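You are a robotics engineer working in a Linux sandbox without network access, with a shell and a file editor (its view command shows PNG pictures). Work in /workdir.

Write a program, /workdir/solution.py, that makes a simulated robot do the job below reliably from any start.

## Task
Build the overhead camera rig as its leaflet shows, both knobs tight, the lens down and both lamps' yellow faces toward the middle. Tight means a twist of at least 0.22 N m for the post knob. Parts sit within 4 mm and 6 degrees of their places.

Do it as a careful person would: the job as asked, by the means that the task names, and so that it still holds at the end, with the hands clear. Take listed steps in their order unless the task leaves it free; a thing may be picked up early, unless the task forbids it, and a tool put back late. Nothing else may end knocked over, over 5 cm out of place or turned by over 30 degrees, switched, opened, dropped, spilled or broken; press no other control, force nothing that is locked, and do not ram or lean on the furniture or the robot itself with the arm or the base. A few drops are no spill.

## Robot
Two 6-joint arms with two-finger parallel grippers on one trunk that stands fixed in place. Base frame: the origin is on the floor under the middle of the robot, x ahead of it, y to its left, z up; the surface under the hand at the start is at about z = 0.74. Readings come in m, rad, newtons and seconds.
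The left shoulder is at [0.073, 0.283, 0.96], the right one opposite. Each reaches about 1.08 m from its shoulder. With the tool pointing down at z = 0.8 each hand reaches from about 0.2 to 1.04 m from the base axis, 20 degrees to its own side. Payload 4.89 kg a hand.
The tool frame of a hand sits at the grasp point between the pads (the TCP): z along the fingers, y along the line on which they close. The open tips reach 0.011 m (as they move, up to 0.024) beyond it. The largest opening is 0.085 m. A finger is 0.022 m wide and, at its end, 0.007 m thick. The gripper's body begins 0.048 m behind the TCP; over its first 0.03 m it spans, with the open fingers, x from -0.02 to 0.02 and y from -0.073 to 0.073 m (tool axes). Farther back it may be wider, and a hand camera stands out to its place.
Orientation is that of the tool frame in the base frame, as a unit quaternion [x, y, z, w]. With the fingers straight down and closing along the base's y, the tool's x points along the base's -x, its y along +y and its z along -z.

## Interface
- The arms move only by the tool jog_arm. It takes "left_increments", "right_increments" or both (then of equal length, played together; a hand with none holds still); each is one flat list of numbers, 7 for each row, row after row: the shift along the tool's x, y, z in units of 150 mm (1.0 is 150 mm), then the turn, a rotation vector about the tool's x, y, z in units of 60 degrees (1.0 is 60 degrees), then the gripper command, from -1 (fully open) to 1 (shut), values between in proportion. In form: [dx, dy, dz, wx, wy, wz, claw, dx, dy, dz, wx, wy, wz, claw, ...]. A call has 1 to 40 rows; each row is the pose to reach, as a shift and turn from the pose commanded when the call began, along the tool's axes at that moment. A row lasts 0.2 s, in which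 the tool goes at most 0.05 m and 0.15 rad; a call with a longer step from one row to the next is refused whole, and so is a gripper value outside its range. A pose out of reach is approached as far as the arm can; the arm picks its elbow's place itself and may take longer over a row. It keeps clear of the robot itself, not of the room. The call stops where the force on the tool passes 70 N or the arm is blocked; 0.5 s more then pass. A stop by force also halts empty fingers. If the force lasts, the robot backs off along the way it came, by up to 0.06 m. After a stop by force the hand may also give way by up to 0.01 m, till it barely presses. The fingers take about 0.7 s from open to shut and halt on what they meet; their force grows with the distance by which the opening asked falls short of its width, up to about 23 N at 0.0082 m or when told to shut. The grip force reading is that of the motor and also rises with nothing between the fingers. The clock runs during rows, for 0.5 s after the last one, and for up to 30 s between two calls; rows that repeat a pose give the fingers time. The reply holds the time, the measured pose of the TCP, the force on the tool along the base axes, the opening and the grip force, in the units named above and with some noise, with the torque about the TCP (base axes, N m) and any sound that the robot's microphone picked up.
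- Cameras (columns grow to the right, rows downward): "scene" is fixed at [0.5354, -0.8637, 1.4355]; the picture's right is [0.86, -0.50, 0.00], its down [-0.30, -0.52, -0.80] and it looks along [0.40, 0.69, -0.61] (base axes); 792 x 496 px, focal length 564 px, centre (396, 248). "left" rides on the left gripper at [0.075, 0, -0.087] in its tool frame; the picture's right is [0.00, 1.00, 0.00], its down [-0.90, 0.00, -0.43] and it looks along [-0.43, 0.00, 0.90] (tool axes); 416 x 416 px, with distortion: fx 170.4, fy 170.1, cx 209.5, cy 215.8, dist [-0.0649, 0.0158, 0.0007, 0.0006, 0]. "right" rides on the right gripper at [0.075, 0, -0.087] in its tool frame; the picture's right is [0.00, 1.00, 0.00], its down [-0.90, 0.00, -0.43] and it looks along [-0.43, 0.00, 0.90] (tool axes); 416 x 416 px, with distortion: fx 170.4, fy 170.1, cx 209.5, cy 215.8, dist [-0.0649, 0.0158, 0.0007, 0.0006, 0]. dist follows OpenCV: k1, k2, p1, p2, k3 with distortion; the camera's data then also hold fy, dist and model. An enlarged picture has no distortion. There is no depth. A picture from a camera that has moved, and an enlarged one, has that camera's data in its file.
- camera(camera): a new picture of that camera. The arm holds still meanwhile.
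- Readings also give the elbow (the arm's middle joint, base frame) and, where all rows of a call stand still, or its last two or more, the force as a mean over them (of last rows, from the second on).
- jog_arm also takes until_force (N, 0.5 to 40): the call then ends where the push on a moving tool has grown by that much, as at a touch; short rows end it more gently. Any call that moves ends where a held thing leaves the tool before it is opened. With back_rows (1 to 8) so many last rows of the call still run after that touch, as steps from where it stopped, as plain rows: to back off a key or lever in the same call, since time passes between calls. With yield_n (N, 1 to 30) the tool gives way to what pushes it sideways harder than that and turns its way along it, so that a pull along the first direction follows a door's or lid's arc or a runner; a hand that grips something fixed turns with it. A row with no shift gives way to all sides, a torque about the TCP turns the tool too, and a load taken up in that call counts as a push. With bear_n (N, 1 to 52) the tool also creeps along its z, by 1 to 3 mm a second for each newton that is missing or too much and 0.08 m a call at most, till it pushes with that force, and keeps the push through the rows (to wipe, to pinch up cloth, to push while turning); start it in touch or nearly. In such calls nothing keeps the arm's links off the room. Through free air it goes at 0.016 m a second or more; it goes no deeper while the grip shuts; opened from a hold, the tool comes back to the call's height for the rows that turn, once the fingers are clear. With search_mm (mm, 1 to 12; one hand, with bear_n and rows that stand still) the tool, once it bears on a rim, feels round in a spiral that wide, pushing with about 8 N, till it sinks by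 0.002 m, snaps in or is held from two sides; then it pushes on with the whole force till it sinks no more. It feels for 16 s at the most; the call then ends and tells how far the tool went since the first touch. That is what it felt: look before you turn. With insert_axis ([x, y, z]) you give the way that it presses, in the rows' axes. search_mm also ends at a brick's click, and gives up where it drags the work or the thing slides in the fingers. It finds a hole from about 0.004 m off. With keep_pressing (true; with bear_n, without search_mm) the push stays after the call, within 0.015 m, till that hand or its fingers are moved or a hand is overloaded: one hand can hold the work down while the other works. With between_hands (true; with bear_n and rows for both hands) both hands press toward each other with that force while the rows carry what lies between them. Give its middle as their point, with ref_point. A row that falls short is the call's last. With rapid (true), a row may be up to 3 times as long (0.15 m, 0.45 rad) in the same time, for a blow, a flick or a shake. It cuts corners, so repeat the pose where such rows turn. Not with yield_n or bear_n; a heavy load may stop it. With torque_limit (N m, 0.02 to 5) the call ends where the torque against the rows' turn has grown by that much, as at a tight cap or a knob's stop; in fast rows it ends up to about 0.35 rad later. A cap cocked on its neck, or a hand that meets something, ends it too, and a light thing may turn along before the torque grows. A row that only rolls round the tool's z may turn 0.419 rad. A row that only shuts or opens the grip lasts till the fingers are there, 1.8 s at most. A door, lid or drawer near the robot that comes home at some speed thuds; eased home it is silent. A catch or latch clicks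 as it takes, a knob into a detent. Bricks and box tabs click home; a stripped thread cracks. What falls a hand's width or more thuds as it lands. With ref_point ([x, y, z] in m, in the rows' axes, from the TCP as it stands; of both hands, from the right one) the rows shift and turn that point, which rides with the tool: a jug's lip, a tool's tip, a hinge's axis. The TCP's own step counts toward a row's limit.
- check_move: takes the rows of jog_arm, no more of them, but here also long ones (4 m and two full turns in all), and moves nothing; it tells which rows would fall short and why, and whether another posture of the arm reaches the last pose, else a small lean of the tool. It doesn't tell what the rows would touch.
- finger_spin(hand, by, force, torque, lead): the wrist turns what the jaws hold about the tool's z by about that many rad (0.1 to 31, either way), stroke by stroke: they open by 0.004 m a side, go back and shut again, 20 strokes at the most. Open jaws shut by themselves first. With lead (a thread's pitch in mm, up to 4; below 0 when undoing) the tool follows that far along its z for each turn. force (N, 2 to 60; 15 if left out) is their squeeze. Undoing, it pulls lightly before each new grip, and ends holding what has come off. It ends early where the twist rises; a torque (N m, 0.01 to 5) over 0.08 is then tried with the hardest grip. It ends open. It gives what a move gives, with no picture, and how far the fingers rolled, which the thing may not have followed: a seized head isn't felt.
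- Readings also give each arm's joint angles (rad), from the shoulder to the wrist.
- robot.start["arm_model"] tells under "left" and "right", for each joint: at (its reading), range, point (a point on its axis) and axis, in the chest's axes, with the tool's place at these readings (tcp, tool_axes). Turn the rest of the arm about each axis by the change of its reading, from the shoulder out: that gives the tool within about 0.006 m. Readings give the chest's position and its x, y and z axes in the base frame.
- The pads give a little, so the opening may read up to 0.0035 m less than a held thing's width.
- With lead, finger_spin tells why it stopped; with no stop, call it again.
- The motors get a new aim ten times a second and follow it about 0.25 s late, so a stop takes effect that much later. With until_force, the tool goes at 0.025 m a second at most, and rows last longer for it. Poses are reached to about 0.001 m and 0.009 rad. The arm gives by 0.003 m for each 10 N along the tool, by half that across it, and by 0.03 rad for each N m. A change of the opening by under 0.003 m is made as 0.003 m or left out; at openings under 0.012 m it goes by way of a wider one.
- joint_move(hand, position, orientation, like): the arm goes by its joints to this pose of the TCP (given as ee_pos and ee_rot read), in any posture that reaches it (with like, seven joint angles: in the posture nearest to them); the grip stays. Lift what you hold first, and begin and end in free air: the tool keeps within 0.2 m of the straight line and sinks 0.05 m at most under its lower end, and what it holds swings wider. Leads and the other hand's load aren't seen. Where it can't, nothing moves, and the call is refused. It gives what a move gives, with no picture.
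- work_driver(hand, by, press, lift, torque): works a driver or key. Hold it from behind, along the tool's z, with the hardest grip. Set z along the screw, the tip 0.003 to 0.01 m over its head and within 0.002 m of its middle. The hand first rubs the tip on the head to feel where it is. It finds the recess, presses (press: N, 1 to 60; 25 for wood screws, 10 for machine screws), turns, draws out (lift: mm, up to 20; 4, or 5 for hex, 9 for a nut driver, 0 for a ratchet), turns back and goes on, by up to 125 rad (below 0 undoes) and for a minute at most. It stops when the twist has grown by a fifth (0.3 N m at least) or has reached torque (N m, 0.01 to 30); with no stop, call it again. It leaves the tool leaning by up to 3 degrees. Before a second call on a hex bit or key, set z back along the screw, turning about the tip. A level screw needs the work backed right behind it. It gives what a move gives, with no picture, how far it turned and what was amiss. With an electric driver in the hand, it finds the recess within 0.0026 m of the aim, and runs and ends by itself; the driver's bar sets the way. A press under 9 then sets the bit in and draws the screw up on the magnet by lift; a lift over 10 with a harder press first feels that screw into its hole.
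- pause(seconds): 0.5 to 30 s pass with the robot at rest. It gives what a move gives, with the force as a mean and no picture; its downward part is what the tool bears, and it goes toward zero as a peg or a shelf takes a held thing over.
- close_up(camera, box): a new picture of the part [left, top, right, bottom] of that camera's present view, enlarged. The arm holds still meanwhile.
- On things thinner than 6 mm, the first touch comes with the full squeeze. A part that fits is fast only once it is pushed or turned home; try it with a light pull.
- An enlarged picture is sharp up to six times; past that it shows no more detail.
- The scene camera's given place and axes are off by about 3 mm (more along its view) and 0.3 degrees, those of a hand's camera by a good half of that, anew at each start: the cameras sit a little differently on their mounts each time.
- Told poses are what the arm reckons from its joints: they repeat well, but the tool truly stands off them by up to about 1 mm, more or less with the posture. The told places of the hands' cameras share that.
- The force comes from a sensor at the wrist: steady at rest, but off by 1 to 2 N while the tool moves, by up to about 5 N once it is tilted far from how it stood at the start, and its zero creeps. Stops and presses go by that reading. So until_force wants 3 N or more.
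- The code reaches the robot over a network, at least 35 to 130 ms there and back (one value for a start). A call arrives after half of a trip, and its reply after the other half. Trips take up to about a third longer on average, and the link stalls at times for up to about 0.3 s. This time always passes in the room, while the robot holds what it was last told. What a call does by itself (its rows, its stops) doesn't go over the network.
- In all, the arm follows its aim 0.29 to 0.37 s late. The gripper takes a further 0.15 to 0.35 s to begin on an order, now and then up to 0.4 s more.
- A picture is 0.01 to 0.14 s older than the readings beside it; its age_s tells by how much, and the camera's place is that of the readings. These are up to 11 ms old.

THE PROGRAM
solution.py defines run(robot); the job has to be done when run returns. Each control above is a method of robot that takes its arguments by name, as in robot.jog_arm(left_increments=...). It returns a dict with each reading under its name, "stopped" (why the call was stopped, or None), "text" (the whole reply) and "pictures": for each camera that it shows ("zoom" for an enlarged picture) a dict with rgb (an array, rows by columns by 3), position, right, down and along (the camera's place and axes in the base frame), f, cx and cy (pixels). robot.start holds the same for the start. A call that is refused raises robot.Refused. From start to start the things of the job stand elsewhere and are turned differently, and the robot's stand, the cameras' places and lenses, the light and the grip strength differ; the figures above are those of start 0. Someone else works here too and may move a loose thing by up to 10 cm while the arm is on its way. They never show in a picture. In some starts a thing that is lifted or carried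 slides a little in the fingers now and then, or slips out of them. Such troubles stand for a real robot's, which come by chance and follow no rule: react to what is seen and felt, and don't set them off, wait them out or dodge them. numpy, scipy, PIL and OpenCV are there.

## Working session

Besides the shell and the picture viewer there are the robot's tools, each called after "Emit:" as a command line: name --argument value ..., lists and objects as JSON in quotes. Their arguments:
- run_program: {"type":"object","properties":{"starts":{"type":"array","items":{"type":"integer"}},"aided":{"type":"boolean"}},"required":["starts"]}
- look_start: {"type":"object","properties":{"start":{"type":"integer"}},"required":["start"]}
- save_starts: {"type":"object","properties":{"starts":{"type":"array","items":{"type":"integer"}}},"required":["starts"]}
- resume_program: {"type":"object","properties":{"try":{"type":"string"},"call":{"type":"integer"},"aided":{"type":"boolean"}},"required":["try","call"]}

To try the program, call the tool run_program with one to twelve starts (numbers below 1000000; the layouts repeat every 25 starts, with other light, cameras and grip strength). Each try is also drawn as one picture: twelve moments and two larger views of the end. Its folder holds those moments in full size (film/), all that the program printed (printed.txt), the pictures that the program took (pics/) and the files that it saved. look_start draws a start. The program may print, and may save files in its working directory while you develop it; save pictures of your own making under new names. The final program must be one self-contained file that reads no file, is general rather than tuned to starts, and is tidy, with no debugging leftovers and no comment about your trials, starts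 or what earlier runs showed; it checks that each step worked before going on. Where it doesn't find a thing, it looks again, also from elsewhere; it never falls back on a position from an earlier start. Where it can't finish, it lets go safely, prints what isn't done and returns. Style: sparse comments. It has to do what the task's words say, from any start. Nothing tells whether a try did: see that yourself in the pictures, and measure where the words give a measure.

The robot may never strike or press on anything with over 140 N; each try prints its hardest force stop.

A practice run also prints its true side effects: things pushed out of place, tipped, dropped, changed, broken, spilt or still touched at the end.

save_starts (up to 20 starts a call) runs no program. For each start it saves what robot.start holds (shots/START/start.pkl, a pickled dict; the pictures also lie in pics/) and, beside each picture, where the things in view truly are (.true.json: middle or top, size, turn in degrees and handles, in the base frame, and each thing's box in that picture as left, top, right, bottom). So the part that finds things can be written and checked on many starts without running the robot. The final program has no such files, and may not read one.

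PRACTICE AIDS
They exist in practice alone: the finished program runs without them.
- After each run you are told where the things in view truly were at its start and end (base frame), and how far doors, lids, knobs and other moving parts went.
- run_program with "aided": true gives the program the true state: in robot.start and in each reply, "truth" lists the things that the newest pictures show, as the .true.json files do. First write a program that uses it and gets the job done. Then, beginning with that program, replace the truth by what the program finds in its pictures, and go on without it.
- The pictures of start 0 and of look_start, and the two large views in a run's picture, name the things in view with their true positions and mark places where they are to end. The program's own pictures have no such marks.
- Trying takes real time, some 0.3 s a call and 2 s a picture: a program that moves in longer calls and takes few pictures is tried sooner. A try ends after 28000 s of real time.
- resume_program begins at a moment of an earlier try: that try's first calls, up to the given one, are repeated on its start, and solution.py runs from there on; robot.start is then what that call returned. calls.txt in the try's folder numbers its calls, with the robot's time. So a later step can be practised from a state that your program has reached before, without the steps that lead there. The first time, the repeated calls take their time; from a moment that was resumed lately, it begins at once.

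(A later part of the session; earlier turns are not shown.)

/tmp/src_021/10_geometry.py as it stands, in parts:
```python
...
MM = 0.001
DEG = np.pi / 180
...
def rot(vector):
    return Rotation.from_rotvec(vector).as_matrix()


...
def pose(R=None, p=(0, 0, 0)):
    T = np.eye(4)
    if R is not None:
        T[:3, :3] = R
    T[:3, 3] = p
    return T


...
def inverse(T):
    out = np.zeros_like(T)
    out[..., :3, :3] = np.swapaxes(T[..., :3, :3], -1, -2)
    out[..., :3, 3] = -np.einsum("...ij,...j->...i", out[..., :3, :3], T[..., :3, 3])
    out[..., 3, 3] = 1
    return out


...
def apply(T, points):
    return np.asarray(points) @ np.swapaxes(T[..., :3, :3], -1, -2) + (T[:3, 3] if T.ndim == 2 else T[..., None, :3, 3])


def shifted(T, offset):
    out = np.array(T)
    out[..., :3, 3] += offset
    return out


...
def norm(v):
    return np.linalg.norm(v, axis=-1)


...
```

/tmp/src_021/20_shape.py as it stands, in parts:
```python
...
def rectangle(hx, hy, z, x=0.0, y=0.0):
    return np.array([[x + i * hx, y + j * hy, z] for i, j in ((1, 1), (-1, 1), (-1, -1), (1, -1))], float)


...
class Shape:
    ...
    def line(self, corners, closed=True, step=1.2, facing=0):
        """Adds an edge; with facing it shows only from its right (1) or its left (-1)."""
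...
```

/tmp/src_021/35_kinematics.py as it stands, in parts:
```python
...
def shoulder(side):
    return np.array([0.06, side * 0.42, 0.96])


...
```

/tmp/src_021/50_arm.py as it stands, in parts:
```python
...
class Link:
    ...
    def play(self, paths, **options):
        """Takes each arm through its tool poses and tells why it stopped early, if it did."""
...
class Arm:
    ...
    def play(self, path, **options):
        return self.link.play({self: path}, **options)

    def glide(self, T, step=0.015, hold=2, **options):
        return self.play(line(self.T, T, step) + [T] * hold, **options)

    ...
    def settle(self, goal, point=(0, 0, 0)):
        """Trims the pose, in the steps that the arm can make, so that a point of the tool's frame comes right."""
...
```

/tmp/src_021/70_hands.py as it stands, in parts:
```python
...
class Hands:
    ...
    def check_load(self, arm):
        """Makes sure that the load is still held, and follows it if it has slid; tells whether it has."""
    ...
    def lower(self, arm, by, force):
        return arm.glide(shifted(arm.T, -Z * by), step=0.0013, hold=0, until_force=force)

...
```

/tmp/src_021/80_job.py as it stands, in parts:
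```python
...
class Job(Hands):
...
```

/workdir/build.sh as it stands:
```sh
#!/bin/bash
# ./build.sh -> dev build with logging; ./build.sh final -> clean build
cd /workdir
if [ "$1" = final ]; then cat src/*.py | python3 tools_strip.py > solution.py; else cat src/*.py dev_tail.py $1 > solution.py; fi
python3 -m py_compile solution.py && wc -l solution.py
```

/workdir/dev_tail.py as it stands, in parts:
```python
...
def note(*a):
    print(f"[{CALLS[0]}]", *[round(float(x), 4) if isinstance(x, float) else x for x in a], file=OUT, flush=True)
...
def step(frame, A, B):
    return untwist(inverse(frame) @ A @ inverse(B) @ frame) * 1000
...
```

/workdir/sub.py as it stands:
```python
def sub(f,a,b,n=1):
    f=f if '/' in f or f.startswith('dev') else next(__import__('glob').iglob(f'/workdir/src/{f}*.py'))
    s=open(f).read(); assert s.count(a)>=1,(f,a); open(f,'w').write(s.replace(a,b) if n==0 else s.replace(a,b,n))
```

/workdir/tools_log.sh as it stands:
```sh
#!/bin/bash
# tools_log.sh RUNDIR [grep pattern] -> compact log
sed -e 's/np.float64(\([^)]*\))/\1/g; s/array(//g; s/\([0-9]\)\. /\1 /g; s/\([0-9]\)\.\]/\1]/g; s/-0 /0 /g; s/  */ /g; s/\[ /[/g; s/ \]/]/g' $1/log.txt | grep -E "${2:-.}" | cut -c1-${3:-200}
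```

View /workdir/pics/f.png

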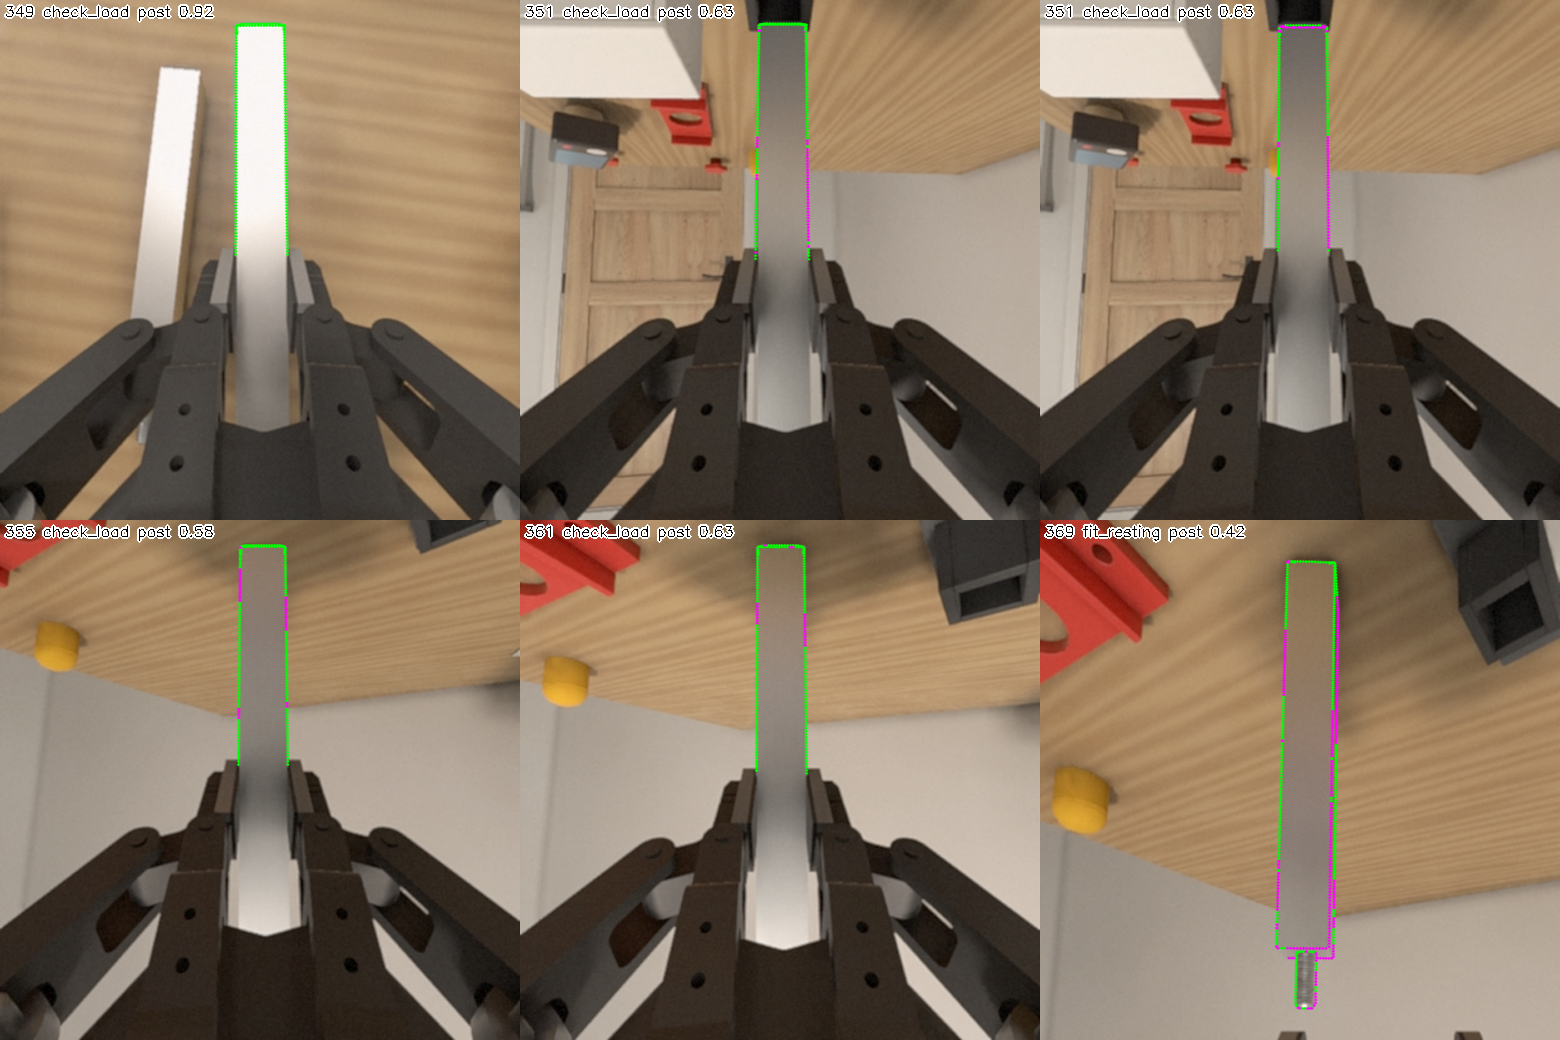

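```bash
cd /workdir && for s in 0 1 3 5 6 7 8 9 10 11; do ./tools_log.sh runs/021_start$s "MOUNT|STAGE|FETCH|BLOCKER|grip|load|wide|left the|does not show" | awk -v s=$s '/MOUNT|STAGE|FETCH|BLOCKER/{k=$3} / grip /{n=0} / load /{n++; if($3=="SLID" && n>1) print s,k,n,$0} /wide|left the|does not show/{print s,k,n,$0}' | sed -E 's/(SLID [0-9.]+ [0-9.]+) \[[^]]*\]/\1/' | cut -c1-130; done; echo FIRST; for s in 0 1 3 5 6 7 8 9 10 11; do ./tools_log.sh runs/021_start$s "MOUNT|STAGE|FETCH|BLOCKER|grip|load" | awk -v s=$s '/MOUNT|STAGE|FETCH|BLOCKER/{k=$3} / grip /{n=0} / load /{n++; if($3=="SLID" && n==1) print s,k,$0}' | sed -E 's/(SLID [0-9.]+ [0-9.]+) \[[^]]*\]/\1/; s/load SLID//; s/\] 0\.0.*/]/' | cut -c1-100; done
```

```text
0 knob 3 [162] load SLID 0.45 0.56 [-0.8 -0.1 0.5 -5.5 -10.3 -91.3] 0.0381 [-0.1 -0.9 1.7]
0 lamp 2 [230] load SLID 0.43 0.75 [0.7 0.1 -4.1 -1.1 1.9 0.2] 0.0258 [0.2 1.1 -1]
0 lamp 2 [268] load SLID 0.5 0.63 [0.4 -0.2 -0.2 5.2 -1 0.4] 0.0258 [0.1 0.6 -0.1]
0 post 3 [372] load SLID 0.65 0.83 [0.7 0 -1.7 -0.1 -30.9 -0.2] 0.0201 [-2.2 -2.4 -1.8]
0 post 2 [408] load SLID 0.59 0.74 [1 0 -1.8 -2 21.6 0.3] 0.0201 [-2.8 -3.4 -1.6]
0 post 6 [420] load SLID 0.63 0.77 [0.6 0.1 0.8 4.6 2.7 0.4] 0.0201 [-2.8 -2.9 -2.2]
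0 bar 3 [475] load SLID 0.32 0.84 [-0.4 0 -2.2 1.4 -1.1 0.9] 0.05 [-0.8 -0.9 -2.9]
0 knob 2 [540] load SLID 0.43 0.6 [0.2 0.2 -0.4 -5.7 10.5 -4.3] 0.0384 [-0.2 0.5 -0.2]
0 microphone 2 [689] load SLID 0.67 0.81 [0.5 0 -0.1 -0.8 -4.5 0.1] 0.018 [-1 1.6 0.5]
1 knob 2 [99] load SLID 0.46 0.57 [-0.3 0.2 0.5 7.3 18.5 -12] 0.0381 [0.5 -0.9 -0.5]
1 knob 3 [130] load SLID 0.61 0.73 [0.5 0 -0.2 -1 -10.6 5.2] 0.0381 [1.2 -1.1 1.1]
1 lamp 3 [228] load SLID 0.58 0.71 [0.2 0.1 -0.3 8.6 -8.8 -0.7] 0.0259 [-0.1 -0.2 -0.5]
1 hood 2 [266] load SLID 0.52 0.65 [-0.3 0.1 0.4 -1.9 10.6 2.7] 0.0335 [-0.2 -0.4 -1.7]
1 knob 4 [490] load SLID 0.39 0.52 [-0.2 0.1 0.8 -26.6 9.1 -3.4] 0.0383 [-1 0.2 9.1]
1 windscreen 3 [658] STOP jog_arm stopped in row 1 (right hand): the held thing left the tool; the commanded pose is now the measu
3 lamp 2 [240] load SLID 0.48 0.59 [1.4 0 -2.5 -1.9 21.4 -0.5] 0.0259 [1 0.7 -0.6]
3 post 1 [343] STOP jog_arm stopped in row 4 (left hand): the held thing left the tool; the commanded pose is now the measured one
3 post 1 [343] PRINT Trouble: the post has left the fingers
3 cradle 0 [614] STOP jog_arm stopped in row 6 (right hand): the held thing left the tool; the commanded pose is now the measured 
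3 cradle 0 [617] wide 0.23 220 False [1.7 -0.5 -21.6 -5.3 -118.9 9.6]
3 cradle 1 [617] PRINT Trouble: the cradle does not show in the fingers
3 cradle 1 [618] aside failed the cradle has left the fingers
5 hood 22 [695] load SLID 0.25 0.82 [0 0 -4.2 2.4 -4.9 -0.8] 0.0336 [0.3 -0.2 0.6]
5 knob 2 [935] load SLID 0.39 0.5 [0.2 -0.3 0.2 11.6 6.3 16.8] 0.038 [-0.2 -0.5 0.6]
6 lamp 2 [251] load SLID 0.49 0.66 [0.5 -0.1 -0.5 4.3 -12.3 1.4] 0.0258 [1.5 -0.4 -0.4]
6 post 2 [351] load SLID 0.5 0.63 [-5.6 -0.5 -2.4 2.5 -71.3 1.9] 0.0201 [0.7 -2.3 -4.9]
6 post 5 [357] load SLID 0.51 0.62 [3.5 0.4 -1 -2.8 37.9 -0.5] 0.0201 [3.6 -2.8 -3.1]
7 lamp 3 [170] load SLID 0.48 0.58 [0.3 -0.2 -0.5 6.5 2.8 1.3] 0.026 [-0.5 1 -0.5]
7 cradle 2 [526] load SLID 0.61 0.74 [-0.3 0.1 -1.1 -0.3 7.2 -1.2] 0.0048 [-0.7 0.8 0]
8 lamp 2 [163] load SLID 0.4 0.72 [-0.2 0 -7 -1.1 -42.1 0] 0.0258 [0.3 -0.2 -0.6]
8 post 2 [294] load SLID 0.47 0.81 [0.8 0 -2.3 -1.2 -58.9 -0.3] 0.0201 [0.9 -0.4 -0.5]
8 knob 3 [407] load SLID 0.45 0.55 [-0.3 0 0.2 8 17.4 0.4] 0.0384 [-0.4 -0.4 0.6]
8 knob 0 [440] wide 0.32 120 True [0.1 0 -2.1 -18.8 -255.1 37.6]
9 lamp 3 [255] load SLID 0.48 0.61 [0.6 -0.1 -1 4.6 -0.7 0.3] 0.026 [0.3 -0.8 -0.8]
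9 post 1 [354] STOP jog_arm stopped in row 5 (left hand): the held thing left the tool; the commanded pose is now the measured one
9 post 1 [354] PRINT Trouble: the post has left the fingers
10 lamp 3 [202] load SLID 0.49 0.66 [1.1 0 -3 6.6 -34.5 0.1] 0.026 [0.4 0.1 -0.5]
10 hood 2 [239] load SLID 0.65 0.8 [-0.1 -0.1 0 2.8 -12 4.2] 0.0336 [0.7 -0.4 -0.8]
10 post 2 [469] load SLID 0.57 0.72 [0.1 0.1 0.3 0.7 -24 0.3] 0.02 [-1.6 0.1 -1]
10 knob 3 [606] load SLID 0.39 0.54 [-0.5 -0.1 0.7 20 -6.7 9.3] 0.0384 [0.5 0.1 -0.5]
10 knob 2 [651] load SLID 0.21 0.62 [0.2 -0.1 0.5 20.2 -9.6 130.4] 0.038 [-0.1 -0.1 -1.3]
11 lamp 2 [303] load SLID 0.48 0.8 [-0.4 0 -3.9 -0.7 -40.3 0.3] 0.026 [-0.1 0.5 -1.1]
11 lamp 2 [338] load SLID 0.42 0.74 [0.6 -0.1 -3.9 1.9 7.2 0.3] 0.026 [0.1 -0.2 -0.6]
11 post 2 [493] load SLID 0.69 0.85 [2.3 0 -2 1.5 16.3 0] 0.02 [1 -1.1 2.9]
11 knob 2 [606] load SLID 0.25 0.58 [-0.1 0 0.9 4.4 -4.7 -100.2] 0.0379 [0 -0.3 -0.1]
FIRST
0 knob [131]  0.39 0.56 [0.5 -0.2 -0.1 -23.6 11.6 12.8]
0 knob [158]  0.16 0.58 [1.1 -0.2 0.5 -5.6 4.2 -4.9]
0 knob [505]  0.35 0.6 [1.8 -0.5 -1.5 9.3 -10.8 3.6]
0 knob [580]  0.3 0.55 [0.8 0.2 -0.1 -12.9 1.9 -17.7]
0 windscreen [725]  0.15 0.5 [0.2 0 0.8 2.4 -19.3 -0.5]
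1 knob [126]  0.05 0.62 [-0.4 0.2 1.2 11.1 11.4 -18.8]
1 lamp [192]  0.51 0.81 [0.7 0 -0.3 -7.3 -14.3 0.5]
1 hood [264]  0.32 0.5 [0.8 -0.1 0 1.5 -1 -1.5]
1 knob [445]  0.38 0.6 [0.9 -0.4 -0.5 6 9.2 0.5]
1 knob [478]  0.34 0.51 [1.2 0.5 -1.8 -20 3.6 -13.6]
1 knob [521]  0.28 0.5 [0.9 0.1 -1.3 -16.7 1.6 -5.4]
1 microphone [627]  0.65 0.81 [0.6 -0.1 -0.2 -2.6 -2.8 -0.3]
1 windscreen [661]  0.2 0.48 [0.7 -0.1 -0.7 0.1 -64.1 0]
3 knob [107]  0.42 0.58 [-0.8 0.1 1.1 5.9 20.3 -9.1]
3 knob [135]  0.32 0.56 [1.1 0.1 0.1 -3.6 10.5 -5.3]
3 hood [275]  0.29 0.69 [0.1 0 1.1 4.5 7.4 -2]
3 hood [310]  0.36 0.73 [0.6 0 0.9 -3.5 18.5 -4.2]
3 knob [508]  0.3 0.56 [1 -0.5 -1.1 0.1 2.4 8.1]
3 knob [539]  0.31 0.44 [-0.4 0.3 0.2 -14.7 48.3 -4.3]
3 knob [577]  0.37 0.58 [1 0.1 -1 -18.3 7.1 -8.9]
3 cradle [617]  0.08 0.17 [5.4 0.2 -5.4 0.5 -110.9 3.9]
3 microphone [747]  0.67 0.9 [0.6 -0.1 -0.6 -3.4 -1.5 0]
3 windscreen [781]  0.11 0.48 [0.5 -0.2 0.3 8.9 -41.5 0.5]
5 lamp [135]  0.69 0.84 [1.3 0 -0.4 -1.1 15.3 0.5]
5 lamp [169]  0.58 0.81 [0.6 -0.1 -0.3 7.2 1.2 0.4]
5 hood [204]  0.46 0.72 [0.9 0 0 0.2 -7.9 -2.9]
5 hood [772]  0.51 0.73 [0.9 0 0.2 4.4 19.4 -1.1]
5 knob [901]  0.25 0.61 [0.8 -0.4 -0.1 -15.9 21.8 -1.2]
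5 knob [977]  0.31 0.5 [1.1 0.2 -1.3 1.7 0.3 1.8]
5 microphone [1081]  0.59 0.87 [0.9 0 -1.2 -4.5 -0.4 0]
5 windscreen [1118]  0.12 0.54 [1.1 0 0.8 -1.5 -80 0.2]
6 knob [97]  0.32 0.5 [0.7 0.2 -0.3 7.1 -12.9 -4.6]
6 hood [283]  0.57 0.74 [-0.6 0 0.6 0.8 4.2 -0.8]
7 hood [204]  0.57 0.76 [0.4 -0.1 0.3 -0.5 -8.1 1.8]
7 knob [420]  0.26 0.64 [1.1 -0.4 -0.2 -1.9 14.2 -2.6]
7 knob [451]  0.28 0.43 [-0.7 0.3 0.3 -13.6 50.2 -4.6]
7 knob [488]  0.37 0.58 [1.8 0.2 -1.8 18.1 -20.2 4.3]
7 cradle [523]  0.25 0.7 [-3.2 -0.3 0.6 0.1 -8.2 0.5]
7 cradle [556]  0.55 0.66 [0.7 -0.1 -0.2 0.1 -1.8 3.2]
7 windscreen [660]  0.26 0.54 [0.5 -0.1 -0.3 -1.2 -43.2 -0.3]
8 knob [98]  0.36 0.53 [-0.5 0.2 0.9 7 13.5 -11.7]
8 dish [128]  0.23 0.46 [-3.2 0.2 -1.2 -37.8 -34.1 -9.3]
8 hood [259]  0.6 0.73 [0.4 0 -0.1 -4.2 -8.3 2.1]
8 knob [403]  0.41 0.53 [0.3 -0.4 -0.4 5 0.1 3.3]
8 knob [440]  0.28 0.4 [0.9 0.2 -0.6 -5.8 4 -7.6]
8 cradle [514]  0.57 0.71 [-0.2 0 0.3 2.5 -8.2 4.2]
8 windscreen [620]  0.18 0.56 [0.4 -0.1 -0.4 0.3 -66.8 0]
9 knob [129]  0.38 0.59 [1.2 -0.2 -0.5 -14.1 9 -16.2]
9 knob [527]  0.36 0.49 [0.2 -0.3 0.2 -1.6 42.1 2.3]
9 knob [564]  0.34 0.61 [1.1 0.2 -0.6 -8.3 5.8 -10.1]
9 windscreen [699]  0.1 0.59 [0.8 0.2 0.8 3.3 -43 0.3]
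10 hood [397]  0.66 0.81 [0.1 -0.1 0 -2.6 -8.2 6.1]
10 hood [432]  0.46 0.67 [0.7 0 0.4 2 26.2 -6]
10 knob [570]  0.35 0.56 [0.2 -0.4 -0.9 -0.3 11 -0.1]
10 knob [602]  0.3 0.5 [0.4 -0.2 -0.7 4.1 38.9 -1.7]
10 knob [649]  0.38 0.56 [0.5 0.2 -0.9 -0.4 4 -5.7]
11 lamp [301]  0.68 0.84 [0.3 0.1 -0.8 -0.8 0.3 -1]
11 hood [369]  0.53 0.7 [0.1 -0.1 0.3 1.6 -9.3 -3.8]
11 hood [401]  0.6 0.8 [0.4 0 0.3 -1.7 -7.6 -0.5]
11 knob [604]  0.22 0.47 [1.1 -0.3 -0.4 -8.2 7.7 -4]
11 microphone [752]  0.61 0.83 [0.6 0 -0.4 3.1 -3.9 -0.2]
11 windscreen [786]  0.22 0.45 [0.6 0 -1.3 0 -60.8 -0.1]
```

```bash
cd /workdir && python3 tools_fits.py runs/021_start5 pics/f.png 225 229 241 247 && echo ok; ./tools_log.sh runs/021_start5 "MOUNT|fixed|loose|grip|PRINT|set down|VERIFY|found|gone" | awk -F'[][]' '$2>=160 && $2<=800' | cut -c1-150;  ./tools_log.sh runs/021_start5 "probe" | awk -F'[][]' '$2>=160 && $2<=800' | sed -E 's/.*probe (\[[^]]*\]).*-> ([-0-9.]+).*/\1\2/' | tr '\n' ' '
```

```text
ok
[161] loose lamp [0.72, 0.36] [-0.3 -0.9 0.8 0 0 -1.4]
[167] grip left 0.026 0.026 [0.3 -0.1 -0.4 1.7 -0.2 2.5]
[182] fixed lamp 0.69 645 [0.2 -0.4 0.4 4.8 -3.7 2.3] [0.1 0 0.1]
[182] VERIFY lamp 0.69 [0.2 -0.4 0.4] 0.4
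[182] MOUNT hood 0.25 -1 lean [20, 20] t 288.4
[189] fixed lamp 0.65 711 [-1.4 -0.9 0.8 -5.2 6 -3.5] [0.1 0 0.1]
[193] loose hood [0.62] [-0.1 0.8 2.2 0 0 0]
[202] grip right 0.0336 0.0336 [-0.5 0.1 0.3 2.2 -1.5 -0.4]
[218] fixed hood 0.76 622 [-0.7 0.1 -1.1 -6.7 -0.6 2.8] [0 0 0.1]
[218] VERIFY hood 0.76 [-0.7 0.1 -1.1] 0.4
[218] MOUNT hood 0.06 1 lean [0, 0] t 346.0
[225] fixed lamp 0.66 613 [0.2 -0.2 0.2 0.4 1.2 0.4] [0.1 0 0.1]
[229] loose hood [0.6] [0.1 0.5 2.4 0 0 -0.3]
[235] grip left 0.0336 0.0336 [-0.2 0.3 0 -0.7 -1.9 -0.6]
[344] PRINT Trouble: the hood does not go into its seat
[351] set down -0.0007 [0.7 -0.5 0.6]
[358] loose hood [0.78] [-0.3 -0.2 -0.9 0 0 1.6]
[403] MOUNT hood 0.04 1 lean [0, 0] t 577.8
[410] fixed lamp 0.68 615 [-0.3 -0.2 0.2 0.1 -0.5 -1.8] [0.1 0 0.1]
[414] loose hood [0.8] [0 0.1 0.2 0 0 -0.5]
[422] grip left 0.0336 0.0336 [0.2 -0.1 0.2 1.4 3.1 -1.6]
[521] PRINT Trouble: the hood does not go into its seat
[528] set down -0.0007 [0.3 -1 1.5]
[535] loose hood [0.74] [-0.2 -0.1 -0.5 0 0 4]
[580] MOUNT hood 0.04 1 lean [0, 0] t 799.3
[587] fixed lamp 0.65 609 [-0.3 -0.1 0.5 2 -3.6 -2.2] [0.1 0 0.1]
[591] loose hood [0.73] [0.2 -0.1 0.1 0 0 0.2]
[598] grip left 0.0336 0.0336 [0.4 0.1 0.2 3.5 2.2 -4.3]
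[691] PRINT Trouble: the hood does not go into its seat
[700] set down -0.0006 [-0.1 -0.5 0.9]
[707] loose hood [0.77] [0.3 0.7 -0.9 0 0 4.4]
[752] MOUNT hood 0.04 1 lean [0, 0] t 1014.1
[759] fixed lamp 0.67 613 [-0.1 -0.2 0.2 1.6 0.7 -1.1] [0.1 0 0.1]
[763] loose hood [0.8] [-0.2 -0.1 0.2 0 0 0.3]
[770] grip left 0.0336 0.0336 [0.7 -0.4 0.2 -1.4 -1.8 4]
[785] fixed hood 0.73 532 [-0.3 0 -0.6 3.9 3.5 1.1] [0 0 0.1]
[785] VERIFY hood 0.73 [-0.3 0 -0.6] 0.3
[785] MOUNT post 0.97 1 lean [30, 60] t 1074.8
[791] fixed base 0.69 736 [1.9 0.5 0.3 -0.2 -3.7 5.6] [0.1 0 0.1]
[795] loose post [0.62, 0.58] [0.5 -0.3 -0.7 0 0 -1.6]
[0 0]0.2 [0 0]-0.9 [0 0]29.3 [-1.7 0]29.1 [1.7 0]29.2 [-0.8 -1.5]29.4 [0.8 1.5]29.5 [0.9 -1.5]29.0 [-0.9 1.5]29.4 [-3.2 0]29.2 [-2.6 -1.9]29.3 [-1 -3]29.6 [1 -3]30.0 [2.6 -1.9]29.4 [3.2 0]29.3 [2.6 1.9]29.5 [1 3]29.5 [-1 3]29.4 [-2.6 1.9]29.6 [0 0]28.9 [-1.7 0]29.1 [1.7 0]29.0 [-0.9 -1.5]29.4 [0.9 1.5]29.5 [0.8 -1.5]29.4 [-0.8 1.5]29.5 [-3.2 0]28.8 [-2.6 -1.9]29.5 [-1 -3]29.4 [1 -3]29.6 [2.6 -1.9]29.3 [3.2 0]29.0 [2.6 1.9]29.5 [1 3]29.3 [-1 3]29.5 [-2.6 1.9]29.1 [0 0]28.9 [-1.7 0]28.6 [1.7 0]28.9 [-0.8 -1.5]28.9 [0.8 1.5]28.8 [0.9 -1.5]28.7 [-0.9 1.5]28.8 [-3.2 0]28.6 [-2.6 -1.9]28.7 [-1 -3]29.0 [1 -3]29.3 [2.6 -1.9]29.1 [3.2 0]28.8 [2.6 1.9]28.8 [1 3]28.8 [-1 3]29.0 [-2.6 1.9]29.0 [0 0]-0.0 
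```

View /workdir/pics/f.png

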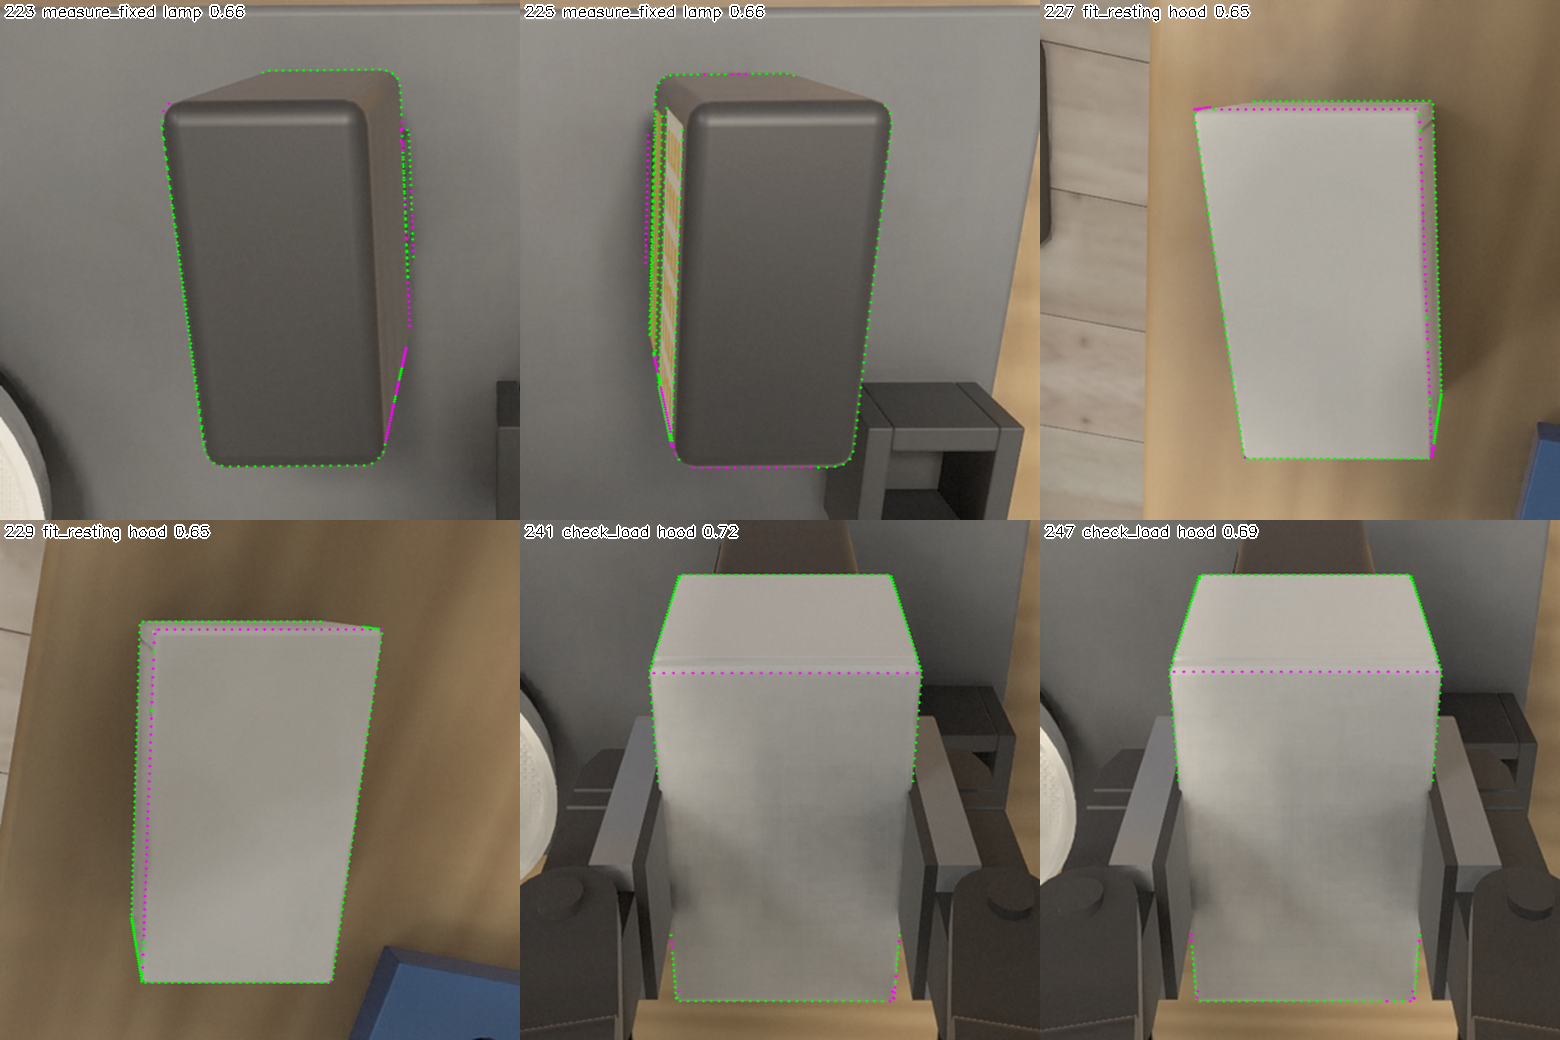

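```bash
cd /workdir && ./tools_log.sh runs/021_start10 "FETCH|STAGE|BLOCKER|MOUNT|PRINT|base 0" | cut -c1-90 | tr '\n' ';'; echo; ./tools_log.sh runs/021_start3 | awk -F'[][]' '($2>=328 && $2<=400) || ($2>=600 && $2<=690)' | cut -c1-170; ./tools_log.sh runs/021_start9 | awk -F'[][]' '($2>=340 && $2<=420)' | cut -c1-170; for s in 0 1 3 5 6 7 8 9 11; do echo -n "$s: "; ./tools_log.sh runs/021_start$s "FETCH|STAGE|BLOCKER" | cut -d' ' -f2- | tr '\n' ';'; echo; done
```

```text
[48] BLOCKER bar;[82] fixed base 0.62 1555 [-0.8 -0.6 0.5 -1.4 -0.9 -0.9] [0.1 0.1 0.1];[96] fixed base 0.69 1437 [-1 -0.8 1 1.6 -2.8 1.2] [0.1 0.1 0.1];[111] base 0.64 [832.2 -61.4 740.3] -90.2654;[111] FETCH cradle 3.1979;[111] MOUNT dish 0.14 -1 lean [16, 16] t 180.4;[118] fixed base 0.55 967 [0.2 -0.2 0.4 -2 -1.1 1.7] [0 0.1 0.1];[146] MOUNT lamp 0.09 -1 lean [0, 0] t 248.6;[152] fixed base 0.62 485 [0.7 -0.2 -0.8 -2.1 -7.9 2.7] [0.1 0.1 0.2];[178] MOUNT lamp 0.06 1 lean [10, 10] t 305.9;[185] fixed base 0.41 506 [0.3 -0.2 -0.6 4.9 -10.3 4.1] [0.1 0.1 0.2];[218] MOUNT hood 0.09 -1 lean [10, 10] t 371.2;[318] PRINT Trouble: the hood does not go into its seat;[378] MOUNT hood 0.01 -1 lean [0, 0] t 583.7;[412] MOUNT hood 0.25 1 lean [0, 0] t 643.8;[447] FETCH cradle 3.1799;[447] MOUNT post 0.88 1 lean [40, 50] t 709.4;[453] fixed base 0.65 736 [0.7 0 -0.5 3.1 -5.3 3.6] [0.1 0 0.1];[483] MOUNT post 0.86 1 lean [30, 60] t 784.1;[489] fixed base 0.6 730 [-0.1 -0.1 -0.3 0.1 -5 2.8] [0.1 0 0.1];[517] MOUNT bar 0.32 -1 lean [10, 10] t 843.4;[555] STAGE knob 1.9203;[582] MOUNT knob 0.56 1 lean [0, 0] t 963.8;[626] MOUNT knob 0.13 -1 lean [0, 0] t 1202.0;[670] STAGE cradle inf;[670] PRINT Trouble: the cradle cannot be taken as it lies;[716] STAGE cradle inf;[716] PRINT Trouble: the cradle cannot be taken as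 it lies;[762] STAGE cradle inf;[762] PRINT Trouble: the cradle cannot be taken as it lies;[808] STAGE cradle inf;[808] PRINT Trouble: the cradle cannot be taken as it lies;[854] STAGE cradle inf;[854] PRINT Trouble: the cradle cannot be taken as it lies;[900] STAGE cradle inf;[900] PRINT Trouble: the cradle cannot be taken as it lies;[900] PRINT Not done: cradle, camera, microphone, windscreen;
[330] fixed base 0.65 663 [1 -0.3 1.3 -5.8 0.9 3.5] [0 0.1 0.1]
[334] loose post [0.46, 0.44] [0.5 0.7 -0.3 0 0 1.3]
[336] last 0.83 365
[340] grip left 0.02 0.02 [-0.3 0.2 0.7 -4.2 -1 -2.4]
[342] load 0.83 0.89 [0 0 0 -0.1 0.3 0] [-2.9 0 1.1 -0.2 -12 -0.1] 0.02 [0.7 -0.1 -3.1]
[343] STOP jog_arm stopped in row 4 (left hand): the held thing left the tool; the commanded pose is now the measured one
[343] PRINT Trouble: the post has left the fingers
[391] gone windscreen 0.0
[391] found [('windscreen', 0.63, [856.4, -335 , 759.6]), [0., -0., 1])), ('post', 0.56, [759.7, 334.4, 750.5]), [-1., 0., -0]))]
[391] MOUNT post 1.5 1 lean [30, 60] t 588.7
[398] fixed base 0.55 659 [1 0 1.7 -6.2 2.5 3.2] [0 0.1 0.1]
[601] fixed bar 0.73 1086 [-2.6 2 0.9 1.7 -4.6 5.5] [0.1 0.1 0.2]
[605] loose cradle [0.61] [0.7 1.7 0.6 0 0 -1]
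[607] last 0.73 363
[613] grip right 0.0499 0.05 [-0.4 0.1 -0.1 -4.3 2.3 0.9]
[614] STOP jog_arm stopped in row 6 (right hand): the held thing left the tool; the commanded pose is now the measured one
[617] wide 0.23 220 False [1.7 -0.5 -21.6 -5.3 -118.9 9.6]
[617] load SLID 0.08 0.17 [0 0 0 0 0 -0] [5.4 0.2 -5.4 0.5 -110.9 3.9] 0.0392 [0.6 -0.6 -0.4]
[617] PRINT Trouble: the cradle does not show in the fingers
[618] aside failed the cradle has left the fingers
[667] found [('cradle', 0.61, [771.5, -353.9, 748.1]), [0., 0., 1]))]
[667] MOUNT cradle 0.45 -1 lean [20, 20] t 1379.6
[673] fixed bar 0.76 1095 [-2.5 2.3 0.4 2.9 -3.5 4.8] [0.1 0.1 0.2]
[677] loose cradle [0.57] [0.4 1.5 1.1 0 0 -1.4]
[679] last 0.72 363
[683] grip right 0.0499 0.05 [-0.1 0 -0.1 0.3 -0.6 0.7]
[685] load 0.68 0.71 [0 -0.1 0 -0.1 -0.1 0.4] [-0.1 -0.2 -0.2 0.4 -4.7 0.6] 0.0499 [0.5 -0.2 -0.7]
[687] load 0.7 0.74 [0 -0.1 0 -0.1 -0.1 0.4] [-0.1 -0.2 -0.4 -0.3 -1.7 0.6] 0.0499 [0.2 -0.7 -0.8]
[689] load 0.72 0.75 [0 -0.1 0 -0.1 -0.1 0.4] [-0.1 -0.2 -0.4 -0.4 -2.6 0.7] 0.0499 [0.5 -0.2 -0.5]
[341] fixed base 0.63 732 [-0.1 0.2 0 3.4 -3.5 1.2] [0.1 0 0.1]
[345] loose post [0.56, 0.53] [-1 0.6 1.9 0 0 -3.4]
[347] last 0.89 369
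[351] grip left 0.0201 0.02 [0 0.1 0 2.2 2.2 -0.9]
[353] load 0.88 0.92 [0 0.1 0 1 -0.1 0] [-1.6 0.1 0.6 3 -9.8 -0.1] 0.0201 [0.1 -0.7 -0.7]
[354] STOP jog_arm stopped in row 5 (left hand): the held thing left the tool; the commanded pose is now the measured one
[354] PRINT Trouble: the post has left the fingers
[402] found [('post', 0.68, [759 , 198 , 749.4]), [-1., -0., -0]))]
[402] MOUNT post 0.99 1 lean [30, 60] t 644.6
[409] fixed base 0.65 728 [0.3 0.2 0 1.9 -5 0.8] [0.1 0 0.1]
[413] loose post [0.59, 0.53] [-0.8 0 -1 0 0 -0.7]
[415] last 0.89 366
[419] grip left 0.0201 0.02 [0.3 0 -0.2 0.9 -1.1 -2.6]
0: BLOCKER bar;FETCH knob 1.0577;FETCH knob 1.3253;STAGE knob 0.5684;
1: FETCH knob 1.1734;FETCH knob 1.4731;STAGE knob 0.7272;
3: FETCH knob 0.8328;FETCH knob 0.7247;STAGE knob 0.9638;
5: STAGE knob 0.8453;
6: FETCH knob 0.6089;FETCH post inf;STAGE post inf;FETCH post inf;STAGE post inf;FETCH post inf;STAGE post inf;FETCH post inf;STAGE post inf;
7: FETCH cradle 3.4403;FETCH post 1.4543;FETCH cradle 3.3119;STAGE knob 0.8756;STAGE cradle 4.5879;
8: FETCH knob 0.9226;STAGE knob 1.39;
9: BLOCKER bar;FETCH knob 0.9121;FETCH knob 0.6772;
11: BLOCKER bar;FETCH knob 1.1858;
```

```bash
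cd /workdir && cat > /tmp/e5.py <<'EOF'
from sub import sub
sub('70','''    def insert(self, arm, home):
''','''    def hook(self, arm, home):
        """Hangs a corner of the tilted hood over the lamp's top and swings the rest of it down from there."""
        corners = apply(home, rectangle(25, 13, 30) * MM)
        corner = corners[norm(corners - shoulder(arm.side)).argmin()]
        out = home[:3, :2] @ np.sign(apply(inverse(home), corner)[:2])
        tilt = np.cross(Z, out) * 6.5 * DEG

        def tool(share, aside, height):
            swung = pose(rot(tilt * share), corner + out * aside * MM + Z * height * MM) @ pose(None, -corner)
            return swung @ home @ inverse(arm.held)
        stops = [arm.T, tool(1, 2.2, 4), tool(1, 2.2, -3), tool(1, -1.3, -3), tool(0, -1.3, -4), tool(0, 0, -6)]
        return arm.play([T for A, B in zip(stops, stops[1:]) for T in [*line(A, B, 0.003), B]], until_force=10)

    def insert(self, arm, home):
''')
EOF
python3 /tmp/e5.py
cat > exp/hook.py <<'EOF'

_insert = Job.insert
def _ins(self, arm, home):
    if arm.load.kind.name != "hood":
        return _insert(self, arm, home)
    height = lambda: round(((arm.T @ arm.held)[2, 3] - home[2, 3]) * 1000, 1)
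    def at(d):
        h = home @ pose(None, np.array([*d, 0]) * MM)
        entry = shifted(h, Z * 0.035) @ inverse(arm.held)
        arm.glide(entry, step=0.005); arm.settle(entry, arm.held[:3, 3])
        return h, step(home, arm.T @ arm.held, home)
    def out():
        arm.glide(shifted(arm.T, Z * (0.035 - height() * MM)), step=0.005)
    for d in [(x, 0) for x in (-2, -1.4, -0.7, 0, 0.7, 1.4, 2)] + [(0, y) for y in (-1.6, -0.8, 0.8, 1.6)]:
        h, off = at(d)
        self.lower(arm, 0.016, 6); note("straight", d, off[:2], height()); out()
    self.check_load(arm)
    for d in [(0, 0), (1.5, 0), (-1.5, 0), (0, 1.5), (0, -1.5), (1.5, 1.5), (-1.5, -1.5), (1.5, -1.5), (-1.5, 1.5), (2.5, 0), (-2.5, 0), (0, 2.5), (0, -2.5)]:
        h, off = at(d)
        s = self.hook(arm, h); a = height(); f = arm.force
        s2 = self.lower(arm, a * MM + 0.004, 7); note("hook", d, bool(s), a, f, "->", height()); out()
        self.check_load(arm)
    _insert(self, arm, home)
    raise SystemExit
Job.insert = _ins
TRIES = 2
EOF
./build.sh exp/hook.py
```

```text
2207 solution.py
```

Emit:
run_program --starts '[5,7]' --aided true

```text
start 5: the program ran to its end; ended at 557 s after 352 calls; force stops 0; side effects: rg hood1 is still touched; picture: runs/022_start5/film.png
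truly, at the start (base frame, m): rig base middle [0.845, -0.041, 0.76], turned -94.0 degrees; prop dish middle [0.951, -0.301, 0.756], turned -174.0 degrees; cross bar middle [0.707, -0.075, 0.754], turned -90.0 degrees; square post middle [0.758, 0.368, 0.75], turned -120.0 degrees; camera cradle middle [0.802, -0.436, 0.75], turned 98.0 degrees; pocket camera middle [0.697, -0.345, 0.766], turned 157.0 degrees; diffuser hood middle [0.997, -0.126, 0.756], turned 18.0 degrees; microphone middle [0.919, -0.432, 0.773], turned -92.0 degrees; video lamp middle [0.719, 0.196, 0.781], turned 3.0 degrees; microphone windscreen middle [1.018, -0.432, 0.761], turned 0.0 degrees; diffuser hood middle [0.638, 0.12, 0.756], turned 101.0 degrees; square post middle [0.812, 0.27, 0.75], turned -95.0 degrees; video lamp middle [0.894, 0.186, 0.781], turned 179.0 degrees; post knob middle [0.71, -0.473, 0.75], turned 81.0 degrees; post knob middle [0.814, -0.273, 0.75], turned -120.0 degrees; chili relish pot middle [0.677, 0.51, 0.758], turned -90.0 degrees
truly, at the end (base frame, m): rig base middle [0.83, -0.039, 0.76], turned -90.0 degrees; prop dish middle [0.85, -0.04, 0.768], turned -147.0 degrees; cross bar middle [0.707, -0.075, 0.754], turned -90.0 degrees; square post middle [0.758, 0.368, 0.75], turned -120.0 degrees; camera cradle middle [0.802, -0.436, 0.75], turned 98.0 degrees; pocket camera middle [0.697, -0.345, 0.766], turned 157.0 degrees; diffuser hood middle [0.795, -0.144, 0.821], turned 0.0 degrees; microphone middle [0.919, -0.432, 0.773], turned -92.0 degrees; video lamp middle [0.796, 0.066, 0.793], turned -1.0 degrees; microphone windscreen middle [1.018, -0.432, 0.761], turned 0.0 degrees; diffuser hood middle [0.638, 0.12, 0.756], turned 101.0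 degrees; square post middle [0.812, 0.27, 0.75], turned -95.0 degrees; video lamp middle [0.795, -0.144, 0.793], turned 180.0 degrees; post knob middle [0.71, -0.473, 0.75], turned 81.0 degrees; post knob middle [0.814, -0.273, 0.75], turned -120.0 degrees; artichoke fritter middle [0.677, 0.61, 0.758], turned -114.0 degrees
CRASH

start 7: the program ran to its end; ended at 540 s after 321 calls; force stops 0; side effects: rg hood0 is still touched; picture: runs/022_start7/film.png
truly, at the start (base frame, m): rig base middle [0.834, -0.083, 0.76], turned -84.0 degrees; prop dish middle [1.005, -0.367, 0.756], turned -73.0 degrees; cross bar middle [0.707, -0.075, 0.754], turned -90.0 degrees; square post middle [0.725, 0.345, 0.75], turned -81.0 degrees; camera cradle middle [1.058, -0.186, 0.75], turned 128.0 degrees; pocket camera middle [0.78, -0.396, 0.766], turned 19.0 degrees; diffuser hood middle [0.859, 0.35, 0.756], turned -102.0 degrees; microphone middle [0.921, -0.348, 0.773], turned 90.0 degrees; video lamp middle [0.64, -0.021, 0.781], turned 167.0 degrees; microphone windscreen middle [0.667, -0.352, 0.761], turned 77.0 degrees; diffuser hood middle [0.779, 0.158, 0.756], turned 1.0 degrees; square post middle [0.909, 0.246, 0.75], turned -72.0 degrees; video lamp middle [0.671, 0.253, 0.781], turned -137.0 degrees; post knob middle [0.884, -0.408, 0.75], turned 159.0 degrees; post knob middle [0.82, -0.49, 0.75], turned 23.0 degrees; chili relish pot middle [0.677, 0.51, 0.758], turned -90.0 degrees
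truly, at the end (base frame, m): rig base middle [0.834, -0.083, 0.76], turned -84.0 degrees; prop dish middle [0.854, -0.081, 0.768], turned -37.0 degrees; cross bar middle [0.707, -0.075, 0.754], turned -90.0 degrees; square post middle [0.725, 0.345, 0.75], turned -81.0 degrees; camera cradle middle [1.058, -0.186, 0.75], turned 128.0 degrees; pocket camera middle [0.78, -0.396, 0.766], turned 19.0 degrees; diffuser hood middle [0.859, 0.35, 0.756], turned -102.0 degrees; microphone middle [0.921, -0.348, 0.773], turned 90.0 degrees; video lamp middle [0.811, -0.191, 0.793], turned -174.0 degrees; microphone windscreen middle [0.667, -0.352, 0.761], turned 77.0 degrees; diffuser hood middle [0.81, -0.192, 0.821], turned 6.0 degrees; square post middle [0.841, 0.241, 0.75], turned 60.0 degrees; video lamp middle [0.787, 0.018, 0.793], turned 6.0 degrees; post knob middle [0.884, -0.408, 0.75], turned 159.0 degrees; artichoke fritter middle [0.677, 0.61, 0.758], turned -114.0 degrees; chili relish pot middle [0.677, 0.51, 0.758], turned -90.0 degrees
CRASH
```

```bash
cd /workdir; for s in 5 7; do ./tools_log.sh runs/022_start$s "straight|hook|SLID|MOUNT hood|PRINT" 140 | tail -32; done
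```

```text
[178] load SLID 0.5 0.64 [0.1 -0.1 0 0.5 -0.3 0.4] [0.7 -0.2 -2.2 1.2 -16.8 0.6] 0.026 [-0.3 -0.1 -0.8]
[190] load SLID 0.47 0.64 [0 0 0 0.3 -0.1 0] [-0.2 0.1 -2.9 4.1 14.7 1.2] 0.026 [-2.3 -0.7 1]
[197] MOUNT hood 0.25 -1 lean [20, 20] t 307.5
[216] load SLID 0.48 0.72 [0.1 0 0.1 0.1 -0.4 0.2] [1 -0.1 -0.2 -1 -8.7 0.3] 0.0336 [-1.5 0.7 -0.2]
[223] straight (-2, 0) [-1.4 0.4] 29.2
[226] straight (-1.4, 0) [-1.4 0.2] 29.5
[230] straight (-0.7, 0) [-0.5 -0.1] 29.6
[236] straight (0, 0) [0 -0] 19.5
[239] straight (0.7, 0) [0.2 0] 18.9
[243] straight (1.4, 0) [1.4 -0.4] 29.1
[246] straight (2, 0) [1.8 0.5] 29.1
[249] straight (0, -1.6) [-0.3 -1.4] 29.2
[254] straight (0, -0.8) [-0.4 -0.9] 29.3
[257] straight (0, 0.8) [0.2 1.3] 29.5
[261] straight (0, 1.6) [0.2 1.9] 29.4
[263] load SLID 0.24 0.71 [0 0 0 0 0.1 -0.2] [-0.1 0 -4.3 -1.3 -14.4 -2.6] 0.0336 [-1 1.2 -0.6]
[266] hook (0, 0) True 9.5 [-1.3 0.5 -1.5] -> 9.1
[271] hook (1.5, 0) True 18.2 [-1 0.2 2.3] -> 18.3
[276] hook (-1.5, 0) True 17.3 [-0.8 1.2 1.3] -> 17.3
[283] hook (0, 1.5) True 18.0 [-1.1 0.7 2.3] -> 18.1
[289] hook (0, -1.5) True 17.4 [-1.1 0.6 0.9] -> 17.3
[298] hook (1.5, 1.5) True 18.4 [-1.3 0.6 2.4] -> 18.4
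[305] hook (-1.5, -1.5) True 16.8 [-0.6 1.7 1.4] -> 16.5
[311] hook (1.5, -1.5) True 17.7 [-1.3 0.5 1.3] -> 17.6
[316] hook (-1.5, 1.5) True 17.5 [-1 0.2 1.5] -> 17.5
[324] hook (2.5, 0) True 18.0 [-1.4 1.2 2] -> 18.4
[330] hook (-2.5, 0) True 17.1 [-1.5 -0.1 2] -> 16.6
[339] hook (0, 2.5) True 17.8 [-1.3 0.1 1.5] -> 18.1
[344] hook (0, -2.5) True 17.4 [-1.3 0.9 1.3] -> 17.3
[352] PRINT CRASH
[128] load SLID 0.59 0.71 [0.1 0 0 -0.5 -0.4 0.1] [0.7 0 -0.4 -2.8 6.3 0.9] 0.026 [0 0.4 -0.2]
[174] MOUNT hood 0.05 -1 lean [10, 10] t 295.4
[203] straight (-2, 0) [-2.5 -0.3] 29.0
[207] straight (-1.4, 0) [-1.5 -0.3] 29.3
[211] straight (-0.7, 0) [-0.6 -0.4] 29.0
[214] straight (0, 0) [0.3 0.2] 19.3
[217] straight (0.7, 0) [0.9 -0.1] 19.6
[220] straight (1.4, 0) [1.5 -0.1] 29.1
[224] straight (2, 0) [2.5 0] 29.1
[230] straight (0, -1.6) [-0.2 -2] 29.2
[234] straight (0, -0.8) [-0.3 -0.7] 29.1
[237] straight (0, 0.8) [-0.3 0.2] 19.1
[241] straight (0, 1.6) [0.2 2.1] 29.4
[246] hook (0, 0) True 6.5 [-1.4 -0.2 2.5] -> 3.1
[254] hook (1.5, 0) True 31.0 [-0.5 -0.9 2.4] -> 31.0
[260] hook (-1.5, 0) True 28.2 [0.3 -1.4 1.4] -> 27.9
[266] hook (0, 1.5) True 8.1 [0.1 -1.4 0] -> 5.8
[273] hook (0, -1.5) True 29.8 [-0.2 -0.3 2.3] -> 29.9
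[278] hook (1.5, 1.5) True 31.1 [-1.3 -0.4 1.7] -> 31.3
[283] hook (-1.5, -1.5) True 27.8 [-0.4 0.4 1.7] -> 27.8
[288] hook (1.5, -1.5) True 30.7 [-1.1 -0.9 2.9] -> 31.0
[293] hook (-1.5, 1.5) True 30.5 [-0.7 0.2 2] -> 30.4
[298] hook (2.5, 0) True 30.3 [-0.6 -0.4 1.6] -> 30.2
[304] hook (-2.5, 0) True 28.4 [-0.1 -1 2.4] -> 28.1
[309] hook (0, 2.5) True 30.3 [0.5 0.2 1.4] -> 30.3
[315] hook (0, -2.5) True 29.4 [-0.3 -0.6 1.9] -> 29.3
[321] PRINT CRASH
```

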